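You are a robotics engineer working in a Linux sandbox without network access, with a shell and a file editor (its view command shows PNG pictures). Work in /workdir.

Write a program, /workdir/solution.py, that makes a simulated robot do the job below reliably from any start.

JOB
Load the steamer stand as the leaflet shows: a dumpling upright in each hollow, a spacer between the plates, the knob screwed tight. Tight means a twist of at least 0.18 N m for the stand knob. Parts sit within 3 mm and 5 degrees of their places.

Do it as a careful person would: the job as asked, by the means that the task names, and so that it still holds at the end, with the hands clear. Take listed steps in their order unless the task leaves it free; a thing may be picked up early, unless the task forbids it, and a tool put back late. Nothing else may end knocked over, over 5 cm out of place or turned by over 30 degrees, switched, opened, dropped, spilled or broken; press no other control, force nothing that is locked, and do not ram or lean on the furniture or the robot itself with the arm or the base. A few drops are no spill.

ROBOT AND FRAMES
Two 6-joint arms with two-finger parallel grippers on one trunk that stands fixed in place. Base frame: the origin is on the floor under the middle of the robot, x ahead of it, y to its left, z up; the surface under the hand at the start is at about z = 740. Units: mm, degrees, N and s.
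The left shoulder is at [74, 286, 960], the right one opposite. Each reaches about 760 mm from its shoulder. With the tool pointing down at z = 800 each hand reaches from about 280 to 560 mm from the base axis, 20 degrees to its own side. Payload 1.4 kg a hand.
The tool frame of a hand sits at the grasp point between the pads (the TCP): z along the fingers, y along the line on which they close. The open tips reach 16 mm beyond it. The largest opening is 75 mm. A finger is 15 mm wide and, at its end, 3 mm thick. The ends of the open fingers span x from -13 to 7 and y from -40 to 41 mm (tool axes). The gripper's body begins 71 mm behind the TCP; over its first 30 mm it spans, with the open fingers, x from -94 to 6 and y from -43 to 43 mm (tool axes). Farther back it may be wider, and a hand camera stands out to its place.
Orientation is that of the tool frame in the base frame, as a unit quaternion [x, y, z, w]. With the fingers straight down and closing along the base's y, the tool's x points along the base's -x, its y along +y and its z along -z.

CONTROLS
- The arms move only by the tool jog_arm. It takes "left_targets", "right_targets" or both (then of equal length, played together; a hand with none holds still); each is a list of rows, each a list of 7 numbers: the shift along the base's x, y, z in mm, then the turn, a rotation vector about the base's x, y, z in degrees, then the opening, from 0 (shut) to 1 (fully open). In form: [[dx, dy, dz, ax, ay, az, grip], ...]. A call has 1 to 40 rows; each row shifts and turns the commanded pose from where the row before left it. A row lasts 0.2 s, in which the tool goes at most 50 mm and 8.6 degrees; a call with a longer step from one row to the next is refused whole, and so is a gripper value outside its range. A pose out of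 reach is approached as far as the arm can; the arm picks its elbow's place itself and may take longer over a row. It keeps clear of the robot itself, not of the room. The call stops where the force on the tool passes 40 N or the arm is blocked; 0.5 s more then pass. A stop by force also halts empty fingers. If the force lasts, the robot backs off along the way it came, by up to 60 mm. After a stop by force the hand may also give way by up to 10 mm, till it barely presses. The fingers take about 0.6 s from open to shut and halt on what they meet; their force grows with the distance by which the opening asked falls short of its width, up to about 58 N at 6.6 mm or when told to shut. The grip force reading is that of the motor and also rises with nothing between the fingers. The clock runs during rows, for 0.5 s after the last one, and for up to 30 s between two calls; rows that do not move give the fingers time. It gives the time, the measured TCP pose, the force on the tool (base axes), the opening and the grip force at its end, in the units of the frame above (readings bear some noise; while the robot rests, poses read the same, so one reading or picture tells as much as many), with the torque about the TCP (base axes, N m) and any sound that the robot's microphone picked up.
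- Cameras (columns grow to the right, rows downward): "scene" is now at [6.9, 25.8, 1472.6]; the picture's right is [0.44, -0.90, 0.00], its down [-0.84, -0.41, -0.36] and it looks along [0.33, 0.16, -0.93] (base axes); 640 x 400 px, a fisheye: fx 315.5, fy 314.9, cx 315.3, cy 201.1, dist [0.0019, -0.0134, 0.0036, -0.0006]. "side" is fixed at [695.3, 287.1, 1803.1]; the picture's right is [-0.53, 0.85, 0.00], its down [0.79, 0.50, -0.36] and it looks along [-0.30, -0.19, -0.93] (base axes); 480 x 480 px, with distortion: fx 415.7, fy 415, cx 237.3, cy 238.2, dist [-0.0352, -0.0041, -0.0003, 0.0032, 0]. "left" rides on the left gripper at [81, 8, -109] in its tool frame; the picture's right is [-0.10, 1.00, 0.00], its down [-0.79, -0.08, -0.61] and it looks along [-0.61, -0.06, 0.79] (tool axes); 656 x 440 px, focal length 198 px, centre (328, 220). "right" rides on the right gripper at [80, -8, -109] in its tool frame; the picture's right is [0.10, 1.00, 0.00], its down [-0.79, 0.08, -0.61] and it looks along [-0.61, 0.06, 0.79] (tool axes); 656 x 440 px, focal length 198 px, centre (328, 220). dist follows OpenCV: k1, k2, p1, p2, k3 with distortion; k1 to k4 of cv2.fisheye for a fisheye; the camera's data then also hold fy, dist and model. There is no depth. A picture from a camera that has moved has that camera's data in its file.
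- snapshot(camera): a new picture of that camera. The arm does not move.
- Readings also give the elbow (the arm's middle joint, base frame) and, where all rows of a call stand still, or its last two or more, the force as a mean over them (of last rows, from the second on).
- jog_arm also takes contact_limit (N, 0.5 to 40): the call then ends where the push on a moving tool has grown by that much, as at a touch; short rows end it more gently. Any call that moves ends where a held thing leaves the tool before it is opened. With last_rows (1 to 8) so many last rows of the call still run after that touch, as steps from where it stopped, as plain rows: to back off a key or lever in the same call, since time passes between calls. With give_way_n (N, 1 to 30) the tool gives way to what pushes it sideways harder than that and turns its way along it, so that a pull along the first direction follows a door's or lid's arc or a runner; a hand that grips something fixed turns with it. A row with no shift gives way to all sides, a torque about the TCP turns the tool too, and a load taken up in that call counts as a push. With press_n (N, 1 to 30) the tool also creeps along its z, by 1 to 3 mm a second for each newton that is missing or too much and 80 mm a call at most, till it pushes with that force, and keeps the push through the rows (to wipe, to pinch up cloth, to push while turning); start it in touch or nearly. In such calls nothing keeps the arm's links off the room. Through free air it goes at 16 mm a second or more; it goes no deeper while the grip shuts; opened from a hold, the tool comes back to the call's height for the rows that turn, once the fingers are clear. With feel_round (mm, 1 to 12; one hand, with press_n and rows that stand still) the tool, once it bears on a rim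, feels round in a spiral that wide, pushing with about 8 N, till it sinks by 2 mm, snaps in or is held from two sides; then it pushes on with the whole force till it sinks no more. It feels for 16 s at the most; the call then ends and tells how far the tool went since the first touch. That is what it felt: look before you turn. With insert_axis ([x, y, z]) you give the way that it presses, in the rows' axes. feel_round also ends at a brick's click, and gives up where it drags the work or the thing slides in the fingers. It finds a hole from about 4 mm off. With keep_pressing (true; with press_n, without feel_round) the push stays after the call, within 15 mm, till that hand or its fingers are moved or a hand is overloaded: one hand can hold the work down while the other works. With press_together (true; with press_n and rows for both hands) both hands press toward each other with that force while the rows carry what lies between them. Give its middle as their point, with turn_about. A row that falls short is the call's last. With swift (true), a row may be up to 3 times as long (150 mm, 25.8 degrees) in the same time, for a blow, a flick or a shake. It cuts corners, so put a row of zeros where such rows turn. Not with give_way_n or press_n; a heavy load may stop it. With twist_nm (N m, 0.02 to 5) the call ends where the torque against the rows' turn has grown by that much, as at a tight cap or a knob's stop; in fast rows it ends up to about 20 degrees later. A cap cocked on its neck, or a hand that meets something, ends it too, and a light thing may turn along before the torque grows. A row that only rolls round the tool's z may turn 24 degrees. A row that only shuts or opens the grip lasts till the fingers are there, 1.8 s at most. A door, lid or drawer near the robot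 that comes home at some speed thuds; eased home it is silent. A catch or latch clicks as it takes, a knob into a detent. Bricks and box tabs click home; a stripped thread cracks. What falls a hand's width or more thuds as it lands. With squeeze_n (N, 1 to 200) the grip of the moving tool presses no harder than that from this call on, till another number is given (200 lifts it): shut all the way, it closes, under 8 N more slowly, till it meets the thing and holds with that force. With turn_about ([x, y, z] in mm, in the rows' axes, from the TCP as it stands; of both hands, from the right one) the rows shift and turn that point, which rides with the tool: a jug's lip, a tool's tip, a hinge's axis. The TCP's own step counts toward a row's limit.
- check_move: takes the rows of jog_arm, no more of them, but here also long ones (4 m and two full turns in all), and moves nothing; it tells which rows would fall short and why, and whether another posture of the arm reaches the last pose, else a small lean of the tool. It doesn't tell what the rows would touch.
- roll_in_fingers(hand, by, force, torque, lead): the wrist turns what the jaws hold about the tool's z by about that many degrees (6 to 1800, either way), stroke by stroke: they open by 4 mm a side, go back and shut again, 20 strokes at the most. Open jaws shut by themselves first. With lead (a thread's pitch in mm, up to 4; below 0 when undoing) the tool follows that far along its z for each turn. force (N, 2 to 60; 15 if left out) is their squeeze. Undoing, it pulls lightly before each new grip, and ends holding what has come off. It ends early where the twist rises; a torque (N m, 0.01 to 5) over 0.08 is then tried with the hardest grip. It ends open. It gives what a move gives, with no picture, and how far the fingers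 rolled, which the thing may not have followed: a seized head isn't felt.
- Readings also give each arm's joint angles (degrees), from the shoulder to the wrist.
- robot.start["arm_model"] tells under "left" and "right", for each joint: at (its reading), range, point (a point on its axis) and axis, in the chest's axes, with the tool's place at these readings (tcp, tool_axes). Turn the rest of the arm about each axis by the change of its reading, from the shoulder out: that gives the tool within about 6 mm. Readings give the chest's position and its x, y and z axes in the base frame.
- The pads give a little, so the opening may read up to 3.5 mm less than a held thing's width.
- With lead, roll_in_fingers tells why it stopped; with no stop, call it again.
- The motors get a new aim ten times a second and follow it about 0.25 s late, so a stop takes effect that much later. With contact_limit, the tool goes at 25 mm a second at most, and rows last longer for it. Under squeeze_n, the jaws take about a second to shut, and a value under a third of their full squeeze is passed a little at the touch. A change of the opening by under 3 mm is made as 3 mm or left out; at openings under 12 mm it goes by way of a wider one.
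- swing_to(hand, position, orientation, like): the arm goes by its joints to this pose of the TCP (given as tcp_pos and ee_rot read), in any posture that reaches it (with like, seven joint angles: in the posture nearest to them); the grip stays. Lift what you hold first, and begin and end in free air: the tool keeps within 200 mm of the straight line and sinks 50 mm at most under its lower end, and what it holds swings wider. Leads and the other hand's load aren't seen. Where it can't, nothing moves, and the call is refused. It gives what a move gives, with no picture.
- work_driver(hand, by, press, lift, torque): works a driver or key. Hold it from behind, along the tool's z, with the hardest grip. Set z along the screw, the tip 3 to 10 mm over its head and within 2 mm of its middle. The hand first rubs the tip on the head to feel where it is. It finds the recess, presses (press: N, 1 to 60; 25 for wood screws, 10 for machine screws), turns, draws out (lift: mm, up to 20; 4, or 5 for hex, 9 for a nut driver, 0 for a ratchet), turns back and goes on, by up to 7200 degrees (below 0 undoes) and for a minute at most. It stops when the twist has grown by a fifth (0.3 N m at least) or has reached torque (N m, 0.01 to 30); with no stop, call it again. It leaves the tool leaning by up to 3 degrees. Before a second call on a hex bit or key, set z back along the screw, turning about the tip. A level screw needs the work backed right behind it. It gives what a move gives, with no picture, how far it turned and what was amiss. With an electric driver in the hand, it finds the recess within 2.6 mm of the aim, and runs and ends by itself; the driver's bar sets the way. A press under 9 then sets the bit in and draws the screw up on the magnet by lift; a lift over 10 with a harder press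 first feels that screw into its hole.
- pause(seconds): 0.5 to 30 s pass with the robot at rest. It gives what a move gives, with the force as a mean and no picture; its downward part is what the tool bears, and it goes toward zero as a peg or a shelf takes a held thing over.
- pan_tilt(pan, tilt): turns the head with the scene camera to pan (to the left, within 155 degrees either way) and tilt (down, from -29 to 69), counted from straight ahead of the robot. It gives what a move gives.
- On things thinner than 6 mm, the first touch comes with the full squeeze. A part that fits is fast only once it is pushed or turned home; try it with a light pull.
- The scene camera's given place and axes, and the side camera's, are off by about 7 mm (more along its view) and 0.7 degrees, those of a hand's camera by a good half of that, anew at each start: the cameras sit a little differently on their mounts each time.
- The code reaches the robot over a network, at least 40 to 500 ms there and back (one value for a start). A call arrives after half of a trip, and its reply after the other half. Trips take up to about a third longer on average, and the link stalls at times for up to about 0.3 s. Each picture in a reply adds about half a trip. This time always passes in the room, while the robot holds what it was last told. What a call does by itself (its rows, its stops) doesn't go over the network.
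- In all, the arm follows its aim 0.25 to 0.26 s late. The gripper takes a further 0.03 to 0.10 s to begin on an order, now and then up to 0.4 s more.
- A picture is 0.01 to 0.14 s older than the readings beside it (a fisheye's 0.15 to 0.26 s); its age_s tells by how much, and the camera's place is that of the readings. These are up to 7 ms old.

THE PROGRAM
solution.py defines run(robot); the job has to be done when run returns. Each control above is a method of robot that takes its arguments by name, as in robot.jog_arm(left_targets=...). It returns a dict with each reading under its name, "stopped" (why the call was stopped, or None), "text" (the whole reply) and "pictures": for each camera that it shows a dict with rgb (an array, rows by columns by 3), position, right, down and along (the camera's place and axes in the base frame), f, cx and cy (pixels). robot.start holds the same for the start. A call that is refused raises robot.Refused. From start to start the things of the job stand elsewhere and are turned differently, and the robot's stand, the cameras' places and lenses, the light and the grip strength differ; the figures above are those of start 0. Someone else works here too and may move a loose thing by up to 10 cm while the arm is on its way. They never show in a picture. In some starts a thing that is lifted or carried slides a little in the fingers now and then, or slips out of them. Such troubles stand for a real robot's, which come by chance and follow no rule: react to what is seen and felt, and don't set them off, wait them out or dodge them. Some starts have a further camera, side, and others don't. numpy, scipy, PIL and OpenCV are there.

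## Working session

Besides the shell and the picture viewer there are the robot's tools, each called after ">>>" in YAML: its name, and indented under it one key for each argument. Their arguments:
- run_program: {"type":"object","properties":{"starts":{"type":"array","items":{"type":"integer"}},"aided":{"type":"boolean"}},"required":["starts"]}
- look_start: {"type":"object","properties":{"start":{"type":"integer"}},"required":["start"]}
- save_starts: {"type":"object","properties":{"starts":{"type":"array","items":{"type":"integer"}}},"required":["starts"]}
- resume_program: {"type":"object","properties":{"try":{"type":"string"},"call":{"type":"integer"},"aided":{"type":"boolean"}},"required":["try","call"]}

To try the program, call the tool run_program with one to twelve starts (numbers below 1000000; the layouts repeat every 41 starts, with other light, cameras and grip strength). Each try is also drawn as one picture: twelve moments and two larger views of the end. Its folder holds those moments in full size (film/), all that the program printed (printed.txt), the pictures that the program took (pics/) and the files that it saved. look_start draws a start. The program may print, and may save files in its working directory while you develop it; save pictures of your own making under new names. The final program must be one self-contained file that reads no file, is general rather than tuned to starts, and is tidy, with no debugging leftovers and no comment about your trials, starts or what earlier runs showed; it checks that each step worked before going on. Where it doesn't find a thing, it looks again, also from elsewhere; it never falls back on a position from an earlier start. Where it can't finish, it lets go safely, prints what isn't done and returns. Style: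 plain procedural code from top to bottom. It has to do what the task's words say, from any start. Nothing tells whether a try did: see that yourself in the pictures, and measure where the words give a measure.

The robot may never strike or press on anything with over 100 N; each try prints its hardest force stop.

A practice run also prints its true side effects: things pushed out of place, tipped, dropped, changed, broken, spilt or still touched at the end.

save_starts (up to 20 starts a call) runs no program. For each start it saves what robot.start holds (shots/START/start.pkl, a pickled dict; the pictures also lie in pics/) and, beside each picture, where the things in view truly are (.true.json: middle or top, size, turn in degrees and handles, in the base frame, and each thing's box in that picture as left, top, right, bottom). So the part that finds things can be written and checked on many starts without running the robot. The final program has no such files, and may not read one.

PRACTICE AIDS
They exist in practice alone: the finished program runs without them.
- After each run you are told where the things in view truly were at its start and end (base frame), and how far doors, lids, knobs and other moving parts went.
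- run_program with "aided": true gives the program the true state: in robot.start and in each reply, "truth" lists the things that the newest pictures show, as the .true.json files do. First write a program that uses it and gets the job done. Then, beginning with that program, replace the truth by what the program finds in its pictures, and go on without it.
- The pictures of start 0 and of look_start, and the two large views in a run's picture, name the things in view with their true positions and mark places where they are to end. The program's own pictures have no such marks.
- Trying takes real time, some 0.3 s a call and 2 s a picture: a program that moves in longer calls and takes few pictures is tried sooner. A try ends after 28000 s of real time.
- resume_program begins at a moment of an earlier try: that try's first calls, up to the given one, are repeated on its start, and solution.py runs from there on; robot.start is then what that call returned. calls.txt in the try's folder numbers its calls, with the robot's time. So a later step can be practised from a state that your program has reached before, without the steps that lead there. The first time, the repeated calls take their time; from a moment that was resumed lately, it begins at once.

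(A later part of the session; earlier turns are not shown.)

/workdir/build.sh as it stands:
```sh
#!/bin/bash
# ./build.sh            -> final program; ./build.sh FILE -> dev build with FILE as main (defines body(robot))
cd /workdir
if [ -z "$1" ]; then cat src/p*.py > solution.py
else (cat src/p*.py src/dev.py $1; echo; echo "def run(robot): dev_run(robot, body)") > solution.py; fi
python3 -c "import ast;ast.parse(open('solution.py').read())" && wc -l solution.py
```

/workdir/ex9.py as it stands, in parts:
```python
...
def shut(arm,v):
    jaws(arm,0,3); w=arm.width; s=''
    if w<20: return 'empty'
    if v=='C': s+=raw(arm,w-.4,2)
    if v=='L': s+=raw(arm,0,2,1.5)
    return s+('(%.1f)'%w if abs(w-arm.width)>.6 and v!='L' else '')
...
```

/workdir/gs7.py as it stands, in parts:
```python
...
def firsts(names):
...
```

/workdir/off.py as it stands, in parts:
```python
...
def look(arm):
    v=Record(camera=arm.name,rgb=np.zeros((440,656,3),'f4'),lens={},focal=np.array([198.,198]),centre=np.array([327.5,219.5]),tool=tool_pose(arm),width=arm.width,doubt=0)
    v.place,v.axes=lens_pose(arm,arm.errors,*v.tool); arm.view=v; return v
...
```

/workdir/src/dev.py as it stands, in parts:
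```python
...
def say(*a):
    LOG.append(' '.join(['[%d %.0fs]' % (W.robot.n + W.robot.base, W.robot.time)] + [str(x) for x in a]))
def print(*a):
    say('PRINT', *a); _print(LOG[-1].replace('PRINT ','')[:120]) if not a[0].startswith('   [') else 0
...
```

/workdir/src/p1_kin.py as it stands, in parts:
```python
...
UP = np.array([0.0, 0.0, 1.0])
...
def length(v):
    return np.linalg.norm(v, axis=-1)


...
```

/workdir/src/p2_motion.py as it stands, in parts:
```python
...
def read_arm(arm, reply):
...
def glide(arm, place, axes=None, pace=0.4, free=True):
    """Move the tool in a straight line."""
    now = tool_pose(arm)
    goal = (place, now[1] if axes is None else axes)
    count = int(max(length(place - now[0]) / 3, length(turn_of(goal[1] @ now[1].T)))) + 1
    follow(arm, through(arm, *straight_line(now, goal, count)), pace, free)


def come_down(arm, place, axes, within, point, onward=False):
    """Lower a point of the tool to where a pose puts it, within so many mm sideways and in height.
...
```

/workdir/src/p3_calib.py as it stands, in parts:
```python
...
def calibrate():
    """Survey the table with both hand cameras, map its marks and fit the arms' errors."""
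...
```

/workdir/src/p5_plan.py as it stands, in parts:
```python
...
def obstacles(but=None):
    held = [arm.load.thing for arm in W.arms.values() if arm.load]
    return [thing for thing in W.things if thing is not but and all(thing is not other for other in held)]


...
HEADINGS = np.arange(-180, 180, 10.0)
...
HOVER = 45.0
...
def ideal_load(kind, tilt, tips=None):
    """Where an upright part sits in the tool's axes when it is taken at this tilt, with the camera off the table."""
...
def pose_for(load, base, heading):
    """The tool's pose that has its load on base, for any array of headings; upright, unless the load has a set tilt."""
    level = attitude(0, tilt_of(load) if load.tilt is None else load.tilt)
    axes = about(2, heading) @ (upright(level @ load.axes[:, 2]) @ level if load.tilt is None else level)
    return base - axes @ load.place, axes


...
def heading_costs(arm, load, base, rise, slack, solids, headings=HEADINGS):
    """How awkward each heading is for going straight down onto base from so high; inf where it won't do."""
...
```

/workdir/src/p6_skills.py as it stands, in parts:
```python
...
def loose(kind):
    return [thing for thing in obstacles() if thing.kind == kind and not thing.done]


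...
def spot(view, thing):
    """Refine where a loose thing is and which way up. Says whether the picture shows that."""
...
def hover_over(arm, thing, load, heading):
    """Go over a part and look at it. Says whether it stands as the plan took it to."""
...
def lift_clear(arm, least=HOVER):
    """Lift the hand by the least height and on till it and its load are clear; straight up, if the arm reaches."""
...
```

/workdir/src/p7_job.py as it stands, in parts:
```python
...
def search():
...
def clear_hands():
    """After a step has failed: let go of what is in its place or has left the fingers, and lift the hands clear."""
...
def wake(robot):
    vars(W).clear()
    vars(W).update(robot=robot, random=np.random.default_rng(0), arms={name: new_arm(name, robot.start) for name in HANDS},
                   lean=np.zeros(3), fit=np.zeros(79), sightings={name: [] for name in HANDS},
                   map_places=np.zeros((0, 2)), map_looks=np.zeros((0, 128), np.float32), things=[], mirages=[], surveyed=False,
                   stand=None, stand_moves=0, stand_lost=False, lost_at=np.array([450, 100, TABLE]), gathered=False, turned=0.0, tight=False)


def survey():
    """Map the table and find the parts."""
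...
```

```bash
cd /workdir && cat > gs11.py <<'E'
from gs7 import *
np.set_printoptions(linewidth=200,precision=2,suppress=True)
G=list(firsts(sys.argv[1:])); prev=None
for g in G:
    same=prev is not None and prev['run']==g['run'] and np.linalg.norm(prev['P']-g['P'])<15
    g['d']=same and (prev['d'] or prev['w']+prev['f']<33.3 or prev['w']<27.5); prev=g
G=[g for g in G if not g['d'] and g['rows']==5 and g['w']>10]
base={r:np.percentile([g['dt'] for g in G if g['run']==r],25) for r in {g['run'] for g in G}}
W=[20,28,29,30,31,32,33,34,35,36,40]; T=[-1,.05,.15,.25,.35,.45,.55,.65,.85,9]
for key in sorted({(g['sq'],round(g['ask0'],1)) for g in G}):
    H=[g for g in G if (g['sq'],round(g['ask0'],1))==key]
    if len(H)<100: continue
    A=np.array([(g['dt']-base[g['run']],g['w'],g['f']) for g in H]); bad=(A[:,1]+A[:,2]<33.3)|(A[:,1]<27.5)|(A[:,2]>9)
    print(key,len(H),'w bins',W)
    for lo,hi in zip(T,T[1:]):
        m=(A[:,0]>=lo)&(A[:,0]<hi); print('  +%.2f'%lo,np.histogram(A[m&~bad,1],W)[0],'bad',(m&bad).sum())
E
python3 gs11.py 050; python3 gs11.py 028 029 030 031 032 033 042 047 048
```

```text
(1, np.float64(47.0)) 684 w bins [20, 28, 29, 30, 31, 32, 33, 34, 35, 36, 40]
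  +-1.00 [  0   0   0   3  16  30 134 221  53   7] bad 1
  +0.05 [ 0  0  0  0  1  1  9 90  6  0] bad 0
  +0.15 [0 0 0 0 3 1 4 8 0 0] bad 0
  +0.25 [ 0  0  1  4  9 18  2  3  1  0] bad 3
  +0.35 [ 0  0  1  1  3 13  0  4  0  0] bad 1
  +0.45 [0 0 2 8 2 4 0 2 0 0] bad 3
  +0.55 [0 0 2 3 1 0 0 0 0 0] bad 1
  +0.65 [0 0 0 0 0 1 0 0 0 0] bad 1
  +0.85 [0 0 0 0 0 0 1 0 0 0] bad 1
(1, np.float64(48.5)) 706 w bins [20, 28, 29, 30, 31, 32, 33, 34, 35, 36, 40]
  +-1.00 [  0   0   0   4  40 105  35  40 120  32] bad 0
  +0.05 [ 0  0  0  6 32 29 23 17 46  7] bad 2
  +0.15 [ 0  0  0  1  3  9 20  8  2  0] bad 0
  +0.25 [ 0  0  0  0  3  5 22  6  2  1] bad 3
  +0.35 [0 0 0 1 3 4 3 0 0 0] bad 2
  +0.45 [ 0  0  1  2 30  6  2  2  0  0] bad 3
  +0.55 [0 0 0 6 8 2 0 0 0 0] bad 3
  +0.65 [0 0 0 0 1 0 0 0 0 0] bad 3
  +0.85 [0 0 0 0 1 0 0 0 0 0] bad 0
(1, np.float64(50.0)) 736 w bins [20, 28, 29, 30, 31, 32, 33, 34, 35, 36, 40]
  +-1.00 [  0   0   0   0   8  12 181  28  15   0] bad 0
  +0.05 [ 0  0  0  0  6  7 71 31 18  0] bad 0
  +0.15 [  0   0   0   1   6   0  17 128  24   0] bad 0
  +0.25 [ 0  0  0  1  0  0  5 52  6  0] bad 1
  +0.35 [0 0 0 0 3 9 1 7 0 0] bad 0
  +0.45 [ 0  0  2  0  5 38  0  1  1  1] bad 1
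  +0.55 [ 0  1  0  3  2 19  0  3  1  0] bad 3
  +0.65 [0 0 0 2 3 5 0 1 0 1] bad 4
  +0.85 [0 0 0 0 0 0 0 0 0 0] bad 1
(3, np.float64(48.5)) 194 w bins [20, 28, 29, 30, 31, 32, 33, 34, 35, 36, 40]
  +-1.00 [ 0  0  6 38 21 48  1  0  0  0] bad 0
  +0.05 [ 0  0  8 15  1  6  0  0  0  0] bad 0
  +0.15 [ 0  0  2 28  5  1  0  0  0  0] bad 0
  +0.25 [0 0 1 5 0 0 0 0 0 0] bad 0
  +0.35 [0 1 0 0 0 0 0 0 0 0] bad 0
  +0.45 [0 0 4 1 0 0 0 0 0 0] bad 1
  +0.55 [0 0 1 0 0 0 0 0 0 0] bad 0
  +0.65 [0 0 0 0 0 0 0 0 0 0] bad 0
  +0.85 [0 0 0 0 0 0 0 0 0 0] bad 0
(3, np.float64(50.0)) 3325 w bins [20, 28, 29, 30, 31, 32, 33, 34, 35, 36, 40]
  +-1.00 [  0   2  60 385 972 205  51   0   0   0] bad 4
  +0.05 [  0   0  17 323 556  57   1   0   0   0] bad 5
  +0.15 [  1  12  31  92 232  28   1   0   0   0] bad 5
  +0.25 [ 0 12 32 16 49  8  0  0  0  0] bad 6
  +0.35 [ 0  4 14 10 19  8  0  0  0  0] bad 6
  +0.45 [ 1 14  6 11  3  1  0  0  0  0] bad 4
  +0.55 [ 1 11  2  2  2  0  0  0  0  0] bad 1
  +0.65 [ 1 14  6  1  2  0  1  0  0  0] bad 7
  +0.85 [0 2 0 0 0 0 0 0 0 0] bad 8
(3.6, np.float64(50.0)) 210 w bins [20, 28, 29, 30, 31, 32, 33, 34, 35, 36, 40]
  +-1.00 [ 0  3  5  2 41 16  0  0  0  0] bad 0
  +0.05 [ 0  2  1 15 14  5  0  0  0  0] bad 1
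  +0.15 [ 0  1  4 18 47  7  0  0  0  0] bad 0
  +0.25 [0 2 2 1 8 1 0 0 0 0] bad 0
  +0.35 [0 2 3 2 1 2 0 0 0 0] bad 0
  +0.45 [0 0 1 0 0 0 0 0 0 0] bad 0
  +0.55 [0 0 0 0 0 0 0 0 0 0] bad 0
  +0.65 [0 1 0 0 2 0 0 0 0 0] bad 0
  +0.85 [0 0 0 0 0 0 0 0 0 0] bad 0
(4.2, np.float64(50.0)) 194 w bins [20, 28, 29, 30, 31, 32, 33, 34, 35, 36, 40]
  +-1.00 [ 0  1  9  7 17  7  0  0  0  0] bad 0
  +0.05 [ 0  1  3 12 23  0  0  0  0  0] bad 0
  +0.15 [ 0  1  6 17 49  2  0  0  0  0] bad 0
  +0.25 [0 1 4 4 5 1 0 0 0 0] bad 0
  +0.35 [0 1 8 5 3 1 0 0 0 0] bad 0
  +0.45 [0 0 0 2 0 0 0 0 0 0] bad 1
  +0.55 [0 1 0 0 1 0 0 0 0 0] bad 0
  +0.65 [0 0 0 0 1 0 0 0 0 0] bad 0
  +0.85 [0 0 0 0 0 0 0 0 0 0] bad 0
```

```bash
cd /workdir
cat > ex16.py <<'E'
def raw(arm,openings,sq=None):
    o={} if sq in (None,arm.squeeze) else {'squeeze_n':sq}; arm.squeeze=sq or arm.squeeze; arm.opening=openings[-1]; t=W.robot.time
    r=W.robot.jog_arm(**{arm.name+'_targets':[[0]*6+[w/75] for w in openings]},**o); read_arm(arm,r)
    if r['stopped']:
        for a in W.arms.values(): a.aim=a.q.copy()
    return '%.1f/%.1f/%.1f%s'%(arm.width,arm.pinch,W.robot.time-t,'!' if r['stopped'] else '')
VARIANTS=[(38.5,200),(36.5,200),(38.5,3),(36.5,3)]
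def body(robot):
    wake(robot); calibrate(); survey(); k=int(abs(W.stand.place[0]))
    for n,d in enumerate(sorted(loose('dumpling'),key=lambda d:length(d.place-W.arms['right'].foot))):
        best=(np.inf,)
        for arm in sorted(W.arms.values(),key=lambda a:length(a.foot-d.place)):
            for tilt in ([0,12,24,35,45] if n<8 else [24,35,12]):
                load=ideal_load('dumpling',tilt); c=heading_costs(arm,load,d.place,HOVER,12,obstacles(d))
                if c.min()<12 and not np.isfinite(best[0]): best=c.min(),arm,load,HEADINGS[np.argmin(c)],tilt
        if not np.isfinite(best[0]): continue
        _,arm,load,h,tilt=best; out=[]; ask,sq=VARIANTS[(n+k)%4]
        try:
            hover_over(arm,d,load,h); p,a=pose_for(load,d.place,h); come_down(arm,p,a,(2.5,2.2),load.place)
            for i in range(36):
                out.append(raw(arm,[ask],sq)+'>'+raw(arm,[0]*5,3)); w,f=arm.width,arm.pinch
                if f>7: out[-1]+='>'+raw(arm,[0])
                raw(arm,[50])
                if w<27.5 or w+f<32.8: break
                if i==17: lift_clear(arm); spot(look(arm),d); p,a=pose_for(load,d.place,h); come_down(arm,p,a,(2.5,2.2),load.place)
            arm.shut=False; lift_clear(arm)
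        except Trouble as e:
            out.append('TROUBLE %s'%(str(e)[-40:]))
            with suppress(Trouble): clear_hands()
        say('G','%g,%g'%(ask,sq),arm.name[0],tilt,d.place[:2].round(0),len(out),' '.join(out))
_print0=_print
def _print(s):
    if 'real' in s or 'Trace' in s or 'Error' in s: _print0(s)
E
./build.sh ex16.py
```

```text
2639 solution.py
```

>>> run_program:
  starts: [3,6,7,8,13,15]
  aided: true

```text
start 3: the program ran to its end; ended at 2091 s after 1346 calls; force stops 0; side effects: steam dumpling broken; steam dumpling broken; steam dumpling broken; picture: runs/051_start3/film.png
truly, at the start (base frame, mm): steamer stand middle [573.0, 194.0, 824.0], turned 125.0 degrees; steamer plate middle [396.0, 395.0, 754.0], turned -82.0 degrees; rice dumpling middle [378.0, 15.0, 764.0], turned -93.0 degrees; rice dumpling middle [374.0, -53.0, 764.0], turned -56.0 degrees; rice dumpling middle [370.0, -121.0, 764.0], turned -19.0 degrees; rice dumpling middle [366.0, -189.0, 764.0], turned 18.0 degrees; brass spacer middle [663.0, 62.0, 752.0], turned -121.0 degrees; steamer plate middle [412.0, 651.0, 754.0], turned -64.0 degrees; rice dumpling middle [445.0, 11.0, 764.0], turned -56.0 degrees; rice dumpling middle [442.0, -57.0, 764.0], turned -19.0 degrees; rice dumpling middle [438.0, -125.0, 764.0], turned 18.0 degrees; rice dumpling middle [434.0, -192.0, 764.0], turned 55.0 degrees; brass spacer middle [587.0, 32.0, 752.0], turned -102.0 degrees; steamer plate middle [580.0, 448.0, 754.0], turned -52.0 degrees; rice dumpling middle [513.0, 7.0, 764.0], turned -19.0 degrees; rice dumpling middle [509.0, -61.0, 764.0], turned 18.0 degrees
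truly, at the end (base frame, mm): steamer stand middle [573.0, 194.0, 824.0], turned 125.0 degrees; steamer plate middle [396.0, 395.0, 754.0], turned -82.0 degrees; rice dumpling middle [377.0, 15.0, 764.0], turned -92.0 degrees; rice dumpling middle [375.0, -53.0, 764.0], turned -55.0 degrees; rice dumpling middle [369.0, -118.0, 764.0], turned -18.0 degrees; rice dumpling middle [367.0, -190.0, 764.0], turned 18.0 degrees; brass spacer middle [663.0, 62.0, 752.0], turned -121.0 degrees; steamer plate middle [412.0, 651.0, 754.0], turned -64.0 degrees; rice dumpling middle [442.0, 13.0, 764.0], turned -55.0 degrees; rice dumpling middle [441.0, -57.0, 764.0], turned -19.0 degrees; rice dumpling middle [437.0, -124.0, 764.0], turned 15.0 degrees; rice dumpling middle [434.0, -192.0, 764.0], turned 52.0 degrees; brass spacer middle [587.0, 32.0, 752.0], turned -102.0 degrees; steamer plate middle [580.0, 448.0, 754.0], turned -52.0 degrees; rice dumpling middle [514.0, 8.0, 764.0], turned -17.0 degrees; rice dumpling middle [509.0, -57.0, 764.0], turned 16.0 degrees
real 1192 cpu 38

start 6: the program ran to its end; ended at 1591 s after 1037 calls; force stops 0; side effects: steam dumpling broken; steam dumpling broken; picture: runs/051_start6/film.png
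truly, at the start (base frame, mm): steamer stand middle [483.0, 22.0, 824.0], turned 177.0 degrees; steamer plate middle [364.0, 232.0, 754.0], turned -111.0 degrees; rice dumpling middle [312.0, -134.0, 764.0], turned -95.0 degrees; rice dumpling middle [306.0, -202.0, 764.0], turned -58.0 degrees; rice dumpling middle [301.0, -270.0, 764.0], turned -21.0 degrees; rice dumpling middle [296.0, -338.0, 764.0], turned 16.0 degrees; brass spacer middle [611.0, -66.0, 752.0], turned 125.0 degrees; steamer plate middle [346.0, 465.0, 754.0], turned -70.0 degrees; rice dumpling middle [380.0, -140.0, 764.0], turned -58.0 degrees; rice dumpling middle [374.0, -207.0, 764.0], turned -21.0 degrees; rice dumpling middle [369.0, -275.0, 764.0], turned 16.0 degrees; rice dumpling middle [364.0, -343.0, 764.0], turned 53.0 degrees; brass spacer middle [588.0, -145.0, 752.0], turned -53.0 degrees; steamer plate middle [518.0, 365.0, 754.0], turned -50.0 degrees; rice dumpling middle [447.0, -145.0, 764.0], turned -21.0 degrees; rice dumpling middle [442.0, -213.0, 764.0], turned 16.0 degrees
truly, at the end (base frame, mm): steamer stand middle [483.0, 22.0, 824.0], turned 177.0 degrees; steamer plate middle [364.0, 232.0, 754.0], turned -111.0 degrees; rice dumpling middle [312.0, -133.0, 764.0], turned -94.0 degrees; rice dumpling middle [306.0, -203.0, 764.0], turned -57.0 degrees; rice dumpling middle [300.0, -269.0, 764.0], turned -20.0 degrees; rice dumpling middle [294.0, -336.0, 764.0], turned 19.0 degrees; brass spacer middle [611.0, -66.0, 752.0], turned 125.0 degrees; steamer plate middle [346.0, 465.0, 754.0], turned -70.0 degrees; rice dumpling middle [379.0, -139.0, 764.0], turned -58.0 degrees; rice dumpling middle [374.0, -206.0, 764.0], turned -22.0 degrees; rice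 dumpling middle [370.0, -272.0, 764.0], turned 17.0 degrees; rice dumpling middle [364.0, -345.0, 764.0], turned 56.0 degrees; brass spacer middle [588.0, -145.0, 752.0], turned -53.0 degrees; steamer plate middle [518.0, 365.0, 754.0], turned -50.0 degrees; rice dumpling middle [448.0, -146.0, 764.0], turned -19.0 degrees; rice dumpling middle [442.0, -213.0, 764.0], turned 15.0 degrees
real 915 cpu 32

start 7: the program ran to its end; ended at 1599 s after 1135 calls; force stops 0; side effects: steam dumpling broken; steam dumpling broken; picture: runs/051_start7/film.png
truly, at the start (base frame, mm): steamer stand middle [486.0, 96.0, 824.0], turned -76.0 degrees; steamer plate middle [383.0, 283.0, 754.0], turned -83.0 degrees; rice dumpling middle [305.0, -74.0, 764.0], turned -93.0 degrees; rice dumpling middle [301.0, -142.0, 764.0], turned -56.0 degrees; rice dumpling middle [298.0, -210.0, 764.0], turned -19.0 degrees; rice dumpling middle [294.0, -278.0, 764.0], turned 18.0 degrees; brass spacer middle [608.0, 63.0, 752.0], turned -111.0 degrees; steamer plate middle [393.0, 538.0, 754.0], turned -87.0 degrees; rice dumpling middle [373.0, -78.0, 764.0], turned -56.0 degrees; rice dumpling middle [369.0, -146.0, 764.0], turned -19.0 degrees; rice dumpling middle [366.0, -214.0, 764.0], turned 18.0 degrees; rice dumpling middle [362.0, -282.0, 764.0], turned 55.0 degrees; brass spacer middle [618.0, -61.0, 752.0], turned -89.0 degrees; steamer plate middle [518.0, 415.0, 754.0], turned -50.0 degrees; rice dumpling middle [441.0, -82.0, 764.0], turned -19.0 degrees; rice dumpling middle [437.0, -149.0, 764.0], turned 18.0 degrees
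truly, at the end (base frame, mm): steamer stand middle [486.0, 96.0, 824.0], turned -76.0 degrees; steamer plate middle [383.0, 283.0, 754.0], turned -83.0 degrees; rice dumpling middle [299.0, -77.0, 764.0], turned -90.0 degrees; rice dumpling middle [301.0, -143.0, 764.0], turned -56.0 degrees; rice dumpling middle [298.0, -209.0, 764.0], turned -22.0 degrees; rice dumpling middle [291.0, -276.0, 764.0], turned 17.0 degrees; brass spacer middle [608.0, 63.0, 752.0], turned -111.0 degrees; steamer plate middle [393.0, 538.0, 754.0], turned -87.0 degrees; rice dumpling middle [372.0, -77.0, 764.0], turned -57.0 degrees; rice dumpling middle [369.0, -144.0, 764.0], turned -18.0 degrees; rice dumpling middle [364.0, -214.0, 764.0], turned 20.0 degrees; rice dumpling middle [357.0, -277.0, 764.0], turned 61.0 degrees; brass spacer middle [618.0, -61.0, 752.0], turned -89.0 degrees; steamer plate middle [518.0, 415.0, 754.0], turned -50.0 degrees; rice dumpling middle [440.0, -81.0, 764.0], turned -18.0 degrees; rice dumpling middle [437.0, -147.0, 764.0], turned 19.0 degrees
real 947 cpu 33

start 8: the program ran to its end; ended at 1668 s after 1195 calls; force stops 0; side effects: steam dumpling broken; steam dumpling broken; steam dumpling broken; picture: runs/051_start8/film.png
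truly, at the start (base frame, mm): steamer stand middle [468.0, 92.0, 824.0], turned 7.0 degrees; steamer plate middle [271.0, 275.0, 754.0], turned -91.0 degrees; rice dumpling middle [274.0, -70.0, 764.0], turned -89.0 degrees; rice dumpling middle [275.0, -138.0, 764.0], turned -52.0 degrees; rice dumpling middle [276.0, -206.0, 764.0], turned -15.0 degrees; rice dumpling middle [278.0, -274.0, 764.0], turned 22.0 degrees; brass spacer middle [584.0, -35.0, 752.0], turned -11.0 degrees; steamer plate middle [331.0, 512.0, 754.0], turned -73.0 degrees; rice dumpling middle [342.0, -69.0, 764.0], turned -52.0 degrees; rice dumpling middle [343.0, -137.0, 764.0], turned -15.0 degrees; rice dumpling middle [344.0, -205.0, 764.0], turned 22.0 degrees; rice dumpling middle [346.0, -273.0, 764.0], turned 59.0 degrees; brass spacer middle [615.0, -98.0, 752.0], turned -116.0 degrees; steamer plate middle [463.0, 346.0, 754.0], turned -27.0 degrees; rice dumpling middle [410.0, -67.0, 764.0], turned -15.0 degrees; rice dumpling middle [411.0, -135.0, 764.0], turned 22.0 degrees
truly, at the end (base frame, mm): steamer stand middle [468.0, 92.0, 824.0], turned 7.0 degrees; steamer plate middle [271.0, 275.0, 754.0], turned -91.0 degrees; rice dumpling middle [273.0, -68.0, 764.0], turned -89.0 degrees; rice dumpling middle [274.0, -141.0, 764.0], turned -52.0 degrees; rice dumpling middle [274.0, -205.0, 764.0], turned -16.0 degrees; rice dumpling middle [277.0, -274.0, 764.0], turned 17.0 degrees; brass spacer middle [584.0, -35.0, 752.0], turned -11.0 degrees; steamer plate middle [331.0, 512.0, 754.0], turned -73.0 degrees; rice dumpling middle [344.0, -68.0, 764.0], turned -54.0 degrees; rice dumpling middle [343.0, -135.0, 764.0], turned -14.0 degrees; rice dumpling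 middle [345.0, -204.0, 764.0], turned 26.0 degrees; rice dumpling middle [342.0, -272.0, 764.0], turned 60.0 degrees; brass spacer middle [615.0, -98.0, 752.0], turned -116.0 degrees; steamer plate middle [463.0, 346.0, 754.0], turned -27.0 degrees; rice dumpling middle [411.0, -65.0, 764.0], turned -15.0 degrees; rice dumpling middle [412.0, -134.0, 764.0], turned 21.0 degrees
real 1003 cpu 33

start 13: the program ran to its end; ended at 1613 s after 1139 calls; force stops 0; side effects: steam dumpling broken; steam dumpling broken; steam dumpling broken; steam dumpling broken; steam dumpling broken; steam dumpling broken; picture: runs/051_start13/film.png
truly, at the start (base frame, mm): steamer stand middle [578.0, 107.0, 824.0], turned -16.0 degrees; steamer plate middle [384.0, 249.0, 754.0], turned -90.0 degrees; rice dumpling middle [329.0, -93.0, 764.0], turned -88.0 degrees; rice dumpling middle [332.0, -161.0, 764.0], turned -51.0 degrees; rice dumpling middle [335.0, -229.0, 764.0], turned -14.0 degrees; rice dumpling middle [337.0, -297.0, 764.0], turned 23.0 degrees; brass spacer middle [610.0, -41.0, 752.0], turned -137.0 degrees; steamer plate middle [401.0, 468.0, 754.0], turned -71.0 degrees; rice dumpling middle [397.0, -91.0, 764.0], turned -51.0 degrees; rice dumpling middle [400.0, -158.0, 764.0], turned -14.0 degrees; rice dumpling middle [403.0, -226.0, 764.0], turned 23.0 degrees; rice dumpling middle [405.0, -294.0, 764.0], turned 60.0 degrees; brass spacer middle [595.0, -144.0, 752.0], turned -116.0 degrees; steamer plate middle [568.0, 365.0, 754.0], turned -50.0 degrees; rice dumpling middle [465.0, -88.0, 764.0], turned -14.0 degrees; rice dumpling middle [468.0, -156.0, 764.0], turned 23.0 degrees
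truly, at the end (base frame, mm): steamer stand middle [578.0, 107.0, 824.0], turned -16.0 degrees; steamer plate middle [384.0, 249.0, 754.0], turned -90.0 degrees; rice dumpling middle [327.0, -89.0, 764.0], turned -88.0 degrees; rice dumpling middle [332.0, -160.0, 764.0], turned -50.0 degrees; rice dumpling middle [333.0, -226.0, 764.0], turned -18.0 degrees; rice dumpling middle [332.0, -294.0, 764.0], turned 26.0 degrees; brass spacer middle [610.0, -41.0, 752.0], turned -137.0 degrees; steamer plate middle [401.0, 468.0, 754.0], turned -71.0 degrees; rice dumpling middle [396.0, -90.0, 764.0], turned -50.0 degrees; rice dumpling middle [400.0, -155.0, 764.0], turned -10.0 degrees; rice dumpling middle [403.0, -227.0, 764.0], turned 23.0 degrees; rice dumpling middle [405.0, -292.0, 764.0], turned 60.0 degrees; brass spacer middle [595.0, -144.0, 752.0], turned -116.0 degrees; steamer plate middle [568.0, 365.0, 754.0], turned -50.0 degrees; rice dumpling middle [467.0, -87.0, 764.0], turned -15.0 degrees; rice dumpling middle [467.0, -159.0, 764.0], turned 25.0 degrees
real 938 cpu 33

start 15: the program ran to its end; ended at 2226 s after 1291 calls; force stops 0; side effects: steam dumpling broken; steam dumpling broken; steam dumpling broken; picture: runs/051_start15/film.png
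truly, at the start (base frame, mm): steamer stand middle [522.0, 154.0, 824.0], turned -97.0 degrees; steamer plate middle [414.0, 344.0, 754.0], turned -90.0 degrees; rice dumpling middle [335.0, 6.0, 764.0], turned -86.0 degrees; rice dumpling middle [340.0, -62.0, 764.0], turned -49.0 degrees; rice dumpling middle [345.0, -129.0, 764.0], turned -12.0 degrees; rice dumpling middle [350.0, -197.0, 764.0], turned 25.0 degrees; brass spacer middle [667.0, 9.0, 752.0], turned 166.0 degrees; steamer plate middle [429.0, 603.0, 754.0], turned -69.0 degrees; rice dumpling middle [402.0, 11.0, 764.0], turned -49.0 degrees; rice dumpling middle [407.0, -56.0, 764.0], turned -12.0 degrees; rice dumpling middle [413.0, -124.0, 764.0], turned 25.0 degrees; rice dumpling middle [418.0, -192.0, 764.0], turned 62.0 degrees; brass spacer middle [561.0, 11.0, 752.0], turned -69.0 degrees; steamer plate middle [598.0, 493.0, 754.0], turned -49.0 degrees; rice dumpling middle [470.0, 16.0, 764.0], turned -12.0 degrees; rice dumpling middle [475.0, -51.0, 764.0], turned 25.0 degrees
truly, at the end (base frame, mm): steamer stand middle [522.0, 154.0, 824.0], turned -97.0 degrees; steamer plate middle [414.0, 344.0, 754.0], turned -90.0 degrees; rice dumpling middle [334.0, 5.0, 764.0], turned -86.0 degrees; rice dumpling middle [342.0, -58.0, 764.0], turned -47.0 degrees; rice dumpling middle [346.0, -126.0, 764.0], turned -12.0 degrees; rice dumpling middle [349.0, -194.0, 764.0], turned 24.0 degrees; brass spacer middle [667.0, 9.0, 752.0], turned 166.0 degrees; steamer plate middle [429.0, 603.0, 754.0], turned -69.0 degrees; rice dumpling middle [403.0, 11.0, 764.0], turned -47.0 degrees; rice dumpling middle [405.0, -53.0, 764.0], turned -12.0 degrees; rice dumpling middle [411.0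, -120.0, 764.0], turned 24.0 degrees; rice dumpling middle [416.0, -189.0, 764.0], turned 60.0 degrees; brass spacer middle [561.0, 11.0, 752.0], turned -69.0 degrees; steamer plate middle [598.0, 493.0, 754.0], turned -49.0 degrees; rice dumpling middle [473.0, 18.0, 764.0], turned -11.0 degrees; rice dumpling middle [473.0, -49.0, 764.0], turned 25.0 degrees
real 1232 cpu 38
```

```bash
cd /workdir && cat > gs12.py <<'E'
import sys,glob,re,numpy as np
np.set_printoptions(linewidth=200,precision=1,suppress=True)
S={}
for run in sorted(glob.glob(f'/workdir/runs/{sys.argv[1]}_*')):
    for l in open(run+'/log.txt'):
        m=re.search(r'\] G (\S+) (\w) (\S+) \[.*?\] (\d+) (.*)',l)
        if not m: continue
        G=[[(float(a),float(b),float(c),d=='!') for a,b,c,d in re.findall(r'(\d+\.\d)/(\d+\.\d)/(\d+\.\d)(!?)',x)] for x in m[5].split() if '/' in x]
        S.setdefault(m[1],[]).append((run.split('start')[-1],G,[x for x in m[5].split() if '/' in x]))
for v,L in sorted(S.items()):
    ok=[];bad=[]
    for s,G,T in L:
        base=np.percentile([g[1][2] for g in G],25) if G else 0
        for i,g in enumerate(G):
            if g[-1][0]+g[-1][1]<33.3 or g[-1][0]<27.5: bad.append((s,T[i-1] if i else '',T[i])); break
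            ok.append([*g[0],*g[1],g[1][2]-base])
    A=np.array(ok)
    print(v,'grips',len(A)+len(bad),'bad',len(bad),'stops',A[:,3].sum(),A[:,7].sum(),'pre w',np.percentile(A[:,0],[1,10,50,90]),'f',np.percentile(A[:,1],[10,50,90]),'| w',np.percentile(A[:,4],[1,10,50,90,99]),'dt',np.percentile(A[:,6],[10,50,90]),'late',(A[:,8]>.25).mean().round(2))
    for b in bad: print('    ',*b)
E
python3 gs12.py 051
```

```text
36.5,200 grips 296 bad 14 stops 1.0 0.0 pre w [34.6 36.2 36.6 37. ] f [0.  0.1 0.6] | w [28.9 29.4 30.4 32.2 33.1] dt [1.7 1.9 2.2] late 0.13
     13 36.5/0.1/0.9>29.5/3.8/1.8 36.5/0.0/1.0>29.5/3.7/1.7
     13 36.2/0.6/1.0>31.7/3.9/1.6 36.7/0.6/5.6>28.4/2.9/2.1
     13 36.2/0.7/0.9>32.8/2.6/1.6 36.8/0.4/5.5>29.4/14.0/2.5>26.0/18.4/1.3
     15 36.2/0.9/1.3>31.6/3.8/2.0 37.6/0.1/2.0>26.2/3.4/2.4
     15 37.1/0.1/1.3>29.9/4.9/2.0 36.0/0.4/1.2>27.4/5.2/2.4
     3 37.0/0.0/1.1>29.0/5.2/2.6 36.8/0.0/1.2>30.6/2.3/1.8
     3 37.0/0.1/1.2>31.0/3.6/1.9 37.0/0.1/1.1>27.1/19.3/2.4>26.6/6.7/1.4
     3 37.0/0.0/1.1>31.8/3.2/1.9 36.8/0.1/1.1>26.2/0.6/2.4
     6 36.3/0.5/1.1>31.7/3.0/1.8 37.0/0.3/5.7>27.4/3.5/2.6
     6 36.3/0.3/1.1>31.0/3.0/2.1 36.0/0.0/1.0>25.4/13.7/2.5>25.1/6.2/1.3
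     7 36.3/0.9/1.0>31.7/4.0/1.8 37.6/0.0/1.1>27.1/18.5/2.4>27.1/6.3/0.7
     7 36.3/0.5/0.9>31.7/3.4/2.2 37.0/1.1/5.6>26.7/15.6/2.4>23.4/20.4/1.5
     8 36.1/0.1/0.9>29.2/4.8/1.8 36.1/0.1/0.9>30.0/2.9/1.8
     8 36.1/0.1/1.0>30.0/3.3/1.8 37.1/0.1/1.0>30.7/1.9/1.8
36.5,3 grips 498 bad 9 stops 5.0 0.0 pre w [34.6 34.9 36.9 37.4] f [0.  0.1 1.9] | w [28.6 29.8 30.4 31.6 32.5] dt [1.6 1.9 2.1] late 0.11
     13 37.0/0.1/1.4>29.9/4.1/1.8 35.0/1.3/1.5>31.4/1.7/1.6
     13 37.0/0.1/1.3>28.9/5.6/2.0 35.0/0.4/1.4>25.8/1.0/2.5
     13 37.2/0.0/1.4>30.1/3.5/1.8 35.0/0.5/1.4>30.0/3.2/1.6
     3 37.1/0.1/1.4>30.8/2.9/1.9 36.8/0.0/1.5>30.6/2.6/1.7
     3 36.8/0.0/1.7>29.8/3.5/1.9 36.8/0.0/1.5>29.8/3.3/1.9
     6 35.3/1.3/1.5>31.0/4.2/1.8 35.3/0.9/1.4>25.4/2.7/2.5
     6 37.3/0.0/1.5>30.0/4.0/1.9 37.0/0.1/1.5>30.0/3.1/1.9
     7 35.6/0.1/1.6>29.7/3.6/2.0 35.0/0.5/1.4>27.4/7.3/2.5>27.4/7.7/0.8
     8 35.5/0.6/1.4>31.9/3.1/1.6 35.1/0.8/1.4>26.3/19.6/2.2>26.4/6.3/0.8
38.5,200 grips 641 bad 1 stops 0.0 0.0 pre w [38.  38.  38.4 38.9] f [0.  0.1 0.1] | w [30.2 31.  31.4 32.  32.5] dt [1.7 1.8 2.1] late 0.04
     8 38.7/0.0/1.0>28.2/6.5/2.7 38.2/0.0/1.0>30.7/2.2/2.0
38.5,3 grips 509 bad 6 stops 0.0 0.0 pre w [36.6 36.7 37.3 38.2] f [0.  0.1 0.6] | w [29.  30.  31.2 32.7 33.6] dt [1.7 1.9 2.1] late 0.14
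     13 37.7/0.0/1.4>29.2/4.5/2.0 37.2/0.0/1.4>31.0/2.2/2.0
     13 36.8/0.8/1.4>31.9/3.1/1.7 37.0/0.1/1.4>28.9/2.7/2.5
     15 37.2/0.6/1.6>29.4/6.5/2.0 37.4/0.1/1.6>25.3/15.0/2.6>23.8/7.0/1.6
     6 37.0/0.2/1.5>28.1/6.5/2.1 37.6/0.1/1.5>30.4/2.8/1.9
     6 37.6/0.1/1.5>30.7/4.8/1.9 36.6/0.7/1.5>28.1/1.2/2.2
     8 37.3/0.3/1.4>29.0/7.8/1.7>29.0/7.4/0.8 37.1/0.2/1.3>27.6/16.0/2.5>24.8/19.4/1.3
```

```bash
cd /workdir && cat > gs13.py <<'E'
from gs7 import *
np.set_printoptions(linewidth=200,precision=1,suppress=True)
G=list(firsts(sys.argv[1:])); prev=None
for g in G:
    same=prev is not None and prev['run']==g['run'] and np.linalg.norm(prev['P']-g['P'])<15
    g['d']=same and (prev['d'] or prev['w']+prev['f']<33.3 or prev['w']<27.5); prev=g
G=[g for g in G if not g['d'] and g['rows']==5 and g['w']>10]
for key in sorted({(g['sq'],round(g['ask0'],1),g['opt']) for g in G}):
    H=[g for g in G if (g['sq'],round(g['ask0'],1),g['opt'])==key]
    if len(H)<100: continue
    base={r:np.percentile([g['dt'] for g in H if g['run']==r],25) for r in {g['run'] for g in H}}
    A=np.array([(g['w0'],g['dt']-base[g['run']],g['w'],g['f']) for g in H]); bad=(A[:,2]+A[:,3]<33.3)|(A[:,2]<27.5)|(A[:,3]>9)
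    print(float(key[0]),float(key[1]),key[2],len(H))
    for lo in np.arange(34,52,.4):
        m=(A[:,0]>=lo-.01)&(A[:,0]<lo+.39)
        if m.sum()>12: print('   w0 %.1f n %d bad %d late %.2f'%(lo,m.sum(),(m&bad).sum(),(A[m,1]>.3).mean()),'w',np.histogram(A[m,2],np.r_[0,np.arange(28,34.1,.5),40])[0])
E
python3 gs13.py 051; python3 gs13.py 028 029 030 031 032 033 042 047 048 | head -20
```

```text
3.0 36.5 False 498
   w0 34.8 n 89 bad 5 late 0.21 w [ 3  2  3  2  2 17  7 29 19  2  2  1  0  0]
   w0 35.2 n 67 bad 1 late 0.13 w [ 1  2  0  1  3 16 22  7 12  3  0  0  0  0]
   w0 35.6 n 17 bad 0 late 0.06 w [0 0 0 0 1 0 2 9 1 4 0 0 0 0]
   w0 36.4 n 44 bad 0 late 0.07 w [ 0  1  0  8 10  4  6  2  3  8  1  1  0  0]
   w0 36.8 n 130 bad 3 late 0.08 w [ 0  0  1  6 38 51 17  8  2  6  0  1  0  0]
   w0 37.2 n 122 bad 0 late 0.04 w [ 0  0  1  0  0 88  9 24  0  0  0  0  0  0]
   w0 37.6 n 13 bad 0 late 0.00 w [ 0  0  0  0  0 12  0  1  0  0  0  0  0  0]
3.0 36.5 True 297
   w0 36.0 n 73 bad 3 late 0.19 w [ 2  1  2 15  1  9  4 17 15  4  3  0  0  0]
   w0 36.4 n 117 bad 3 late 0.09 w [ 1  1  2  7 52 13  6  6  8 14  2  5  0  0]
   w0 36.8 n 90 bad 7 late 0.14 w [ 4  0  1  5 32 11 16  5  8  6  1  1  0  0]
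3.0 38.5 False 510
   w0 36.4 n 60 bad 2 late 0.10 w [ 1  1  0  1 10  7  8  3 14  9  1  5  0  0]
   w0 36.8 n 143 bad 4 late 0.09 w [ 2  2  1  3 19 30 12  9 16 30  9  9  1  0]
   w0 37.2 n 163 bad 2 late 0.07 w [ 1  0  1  3  2 67 11 21  7 13 23  8  6  0]
   w0 37.6 n 57 bad 1 late 0.09 w [ 0  0  0  2  1 11 16 12  5  0  6  1  3  0]
   w0 38.0 n 61 bad 0 late 0.02 w [ 0  0  0  1  3  0  3 32 10 11  0  1  0  0]
   w0 38.4 n 19 bad 0 late 0.00 w [ 0  0  0  0  1  0  0 11  3  3  0  1  0  0]
3.0 38.5 True 641
   w0 38.0 n 312 bad 2 late 0.02 w [  1   0   0   0   0   6  33 220  26  24   0   2   0   0]
   w0 38.4 n 214 bad 0 late 0.02 w [  0   1   0   0   2   2   4 107  66  31   1   0   0   0]
   w0 38.8 n 115 bad 0 late 0.02 w [ 0  0  0  0  0  7  0  7 88  4  9  0  0  0]
3.0 48.5 False 194
   w0 48.0 n 62 bad 0 late 0.08 w [ 0  0  1  2  6 10  9  0  9 17  8  0  0  0]
   w0 48.4 n 53 bad 0 late 0.06 w [ 0  0  0  3  6 16  9  2  0 15  1  1  0  0]
   w0 48.8 n 73 bad 1 late 0.07 w [ 0  0  0  1  4 28 13 13  0  4 10  0  0  0]
3.0 50.0 False 2008
   w0 49.2 n 49 bad 0 late 0.02 w [ 0  0  0  1  0  8 12 15  6  2  0  5  0  0]
   w0 49.6 n 832 bad 9 late 0.05 w [  6   1  13  16   1  50 278 234 196  11   3  23   0   0]
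   w0 50.0 n 843 bad 6 late 0.07 w [  3   2  19  15  39  11 125 344 176 106   2   1   0   0]
   w0 50.4 n 284 bad 3 late 0.08 w [  2   1   7   4  34   8   3 100  53  70   1   1   0   0]
3.0 50.0 True 1317
   w0 49.2 n 29 bad 0 late 0.03 w [ 0  0  1  0  0  3 14  7  2  0  0  2  0  0]
   w0 49.6 n 559 bad 10 late 0.05 w [  8   2   9  10   2  37 186 152 128   4   1  20   0   0]
   w0 50.0 n 558 bad 14 late 0.05 w [ 11   2   9   7  20   7 100 215 113  71   1   2   0   0]
   w0 50.4 n 171 bad 4 late 0.08 w [ 3  1 10  6 16  5  1 66 28 35  0  0  0  0]
3.6 50.0 False 198
   w0 49.2 n 22 bad 0 late 0.00 w [0 0 0 1 0 4 2 8 7 0 0 0 0 0]
   w0 49.6 n 73 bad 1 late 0.03 w [ 0  2  3  4  0  4 21 20 18  1  0  0  0  0]
   w0 50.0 n 71 bad 0 late 0.06 w [ 0  0  6  2  3  0  4 21 17 18  0  0  0  0]
   w0 50.4 n 32 bad 0 late 0.12 w [0 0 0 5 1 2 0 8 8 7 1 0 0 0]
4.2 50.0 False 183
```

```bash
cd /workdir
cat > ex17.py <<'E'
def raw(arm,openings,sq=None):
    o={} if sq in (None,arm.squeeze) else {'squeeze_n':sq}; arm.squeeze=sq or arm.squeeze; arm.opening=openings[-1]; t=W.robot.time
    r=W.robot.jog_arm(**{arm.name+'_targets':[[0]*6+[w/75] for w in openings]},**o); read_arm(arm,r)
    if r['stopped']:
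        for a in W.arms.values(): a.aim=a.q.copy()
    return '%.1f/%.1f/%.1f%s'%(arm.width,arm.pinch,W.robot.time-t,'!' if r['stopped'] else '')
VARIANTS=[(38.5,3),(39.0,3),(39.0,2.6)]
def body(robot):
    wake(robot); calibrate(); survey(); k=int(abs(W.stand.place[0])); rng=np.random.default_rng(k)
    for n,d in enumerate(sorted(loose('dumpling'),key=lambda d:length(d.place-W.arms['right'].foot))):
        best=(np.inf,)
        for arm in sorted(W.arms.values(),key=lambda a:length(a.foot-d.place)):
            for tilt in ([0,12,24,35,45] if n<4 else [12,24,35,45] if n<7 else [24,35,12] if n<10 else [35,45,24]):
                load=ideal_load('dumpling',tilt); c=heading_costs(arm,load,d.place,HOVER,12,obstacles(d))
                if c.min()<12 and not np.isfinite(best[0]): best=c.min(),arm,load,HEADINGS[np.argmin(c)],tilt
        if not np.isfinite(best[0]): continue
        _,arm,load,h,tilt=best; out=[]; ask,sq=VARIANTS[(n+k)%3]
        try:
            hover_over(arm,d,load,h); p,a=pose_for(load,d.place,h); come_down(arm,p,a,(2.5,2.2),load.place)
            for i in range(24):
                out.append(raw(arm,[ask],200)+'>'+raw(arm,[0]*5,sq)); w,f=arm.width,arm.pinch
                if f>7: out[-1]+='>'+raw(arm,[0])
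                elif i%2: out[-1]+='>'+raw(arm,[w-.4]*2)
                raw(arm,[50])
                if w<27.5 or w+f<32.8: break
                if i==11: lift_clear(arm); spot(look(arm),d); p,a=pose_for(load,d.place,h); come_down(arm,p,a,(2.5,2.2),load.place)
                elif i<23: glide(arm,p+(-1)**i*rng.uniform(0,1.8)*a[:,1]+rng.uniform(-1,2)*UP,a,.3)
            arm.shut=False; lift_clear(arm)
        except Trouble as e:
            out.append('TROUBLE %s'%(str(e)[-40:]))
            with suppress(Trouble): clear_hands()
        say('G','%g,%g'%(ask,sq),arm.name[0],tilt,d.place[:2].round(0),len(out),' '.join(out))
_print0=_print
def _print(s):
    if 'real' in s or 'Trace' in s or 'Error' in s: _print0(s)
E
./build.sh ex17.py
```

```text
2641 solution.py
```

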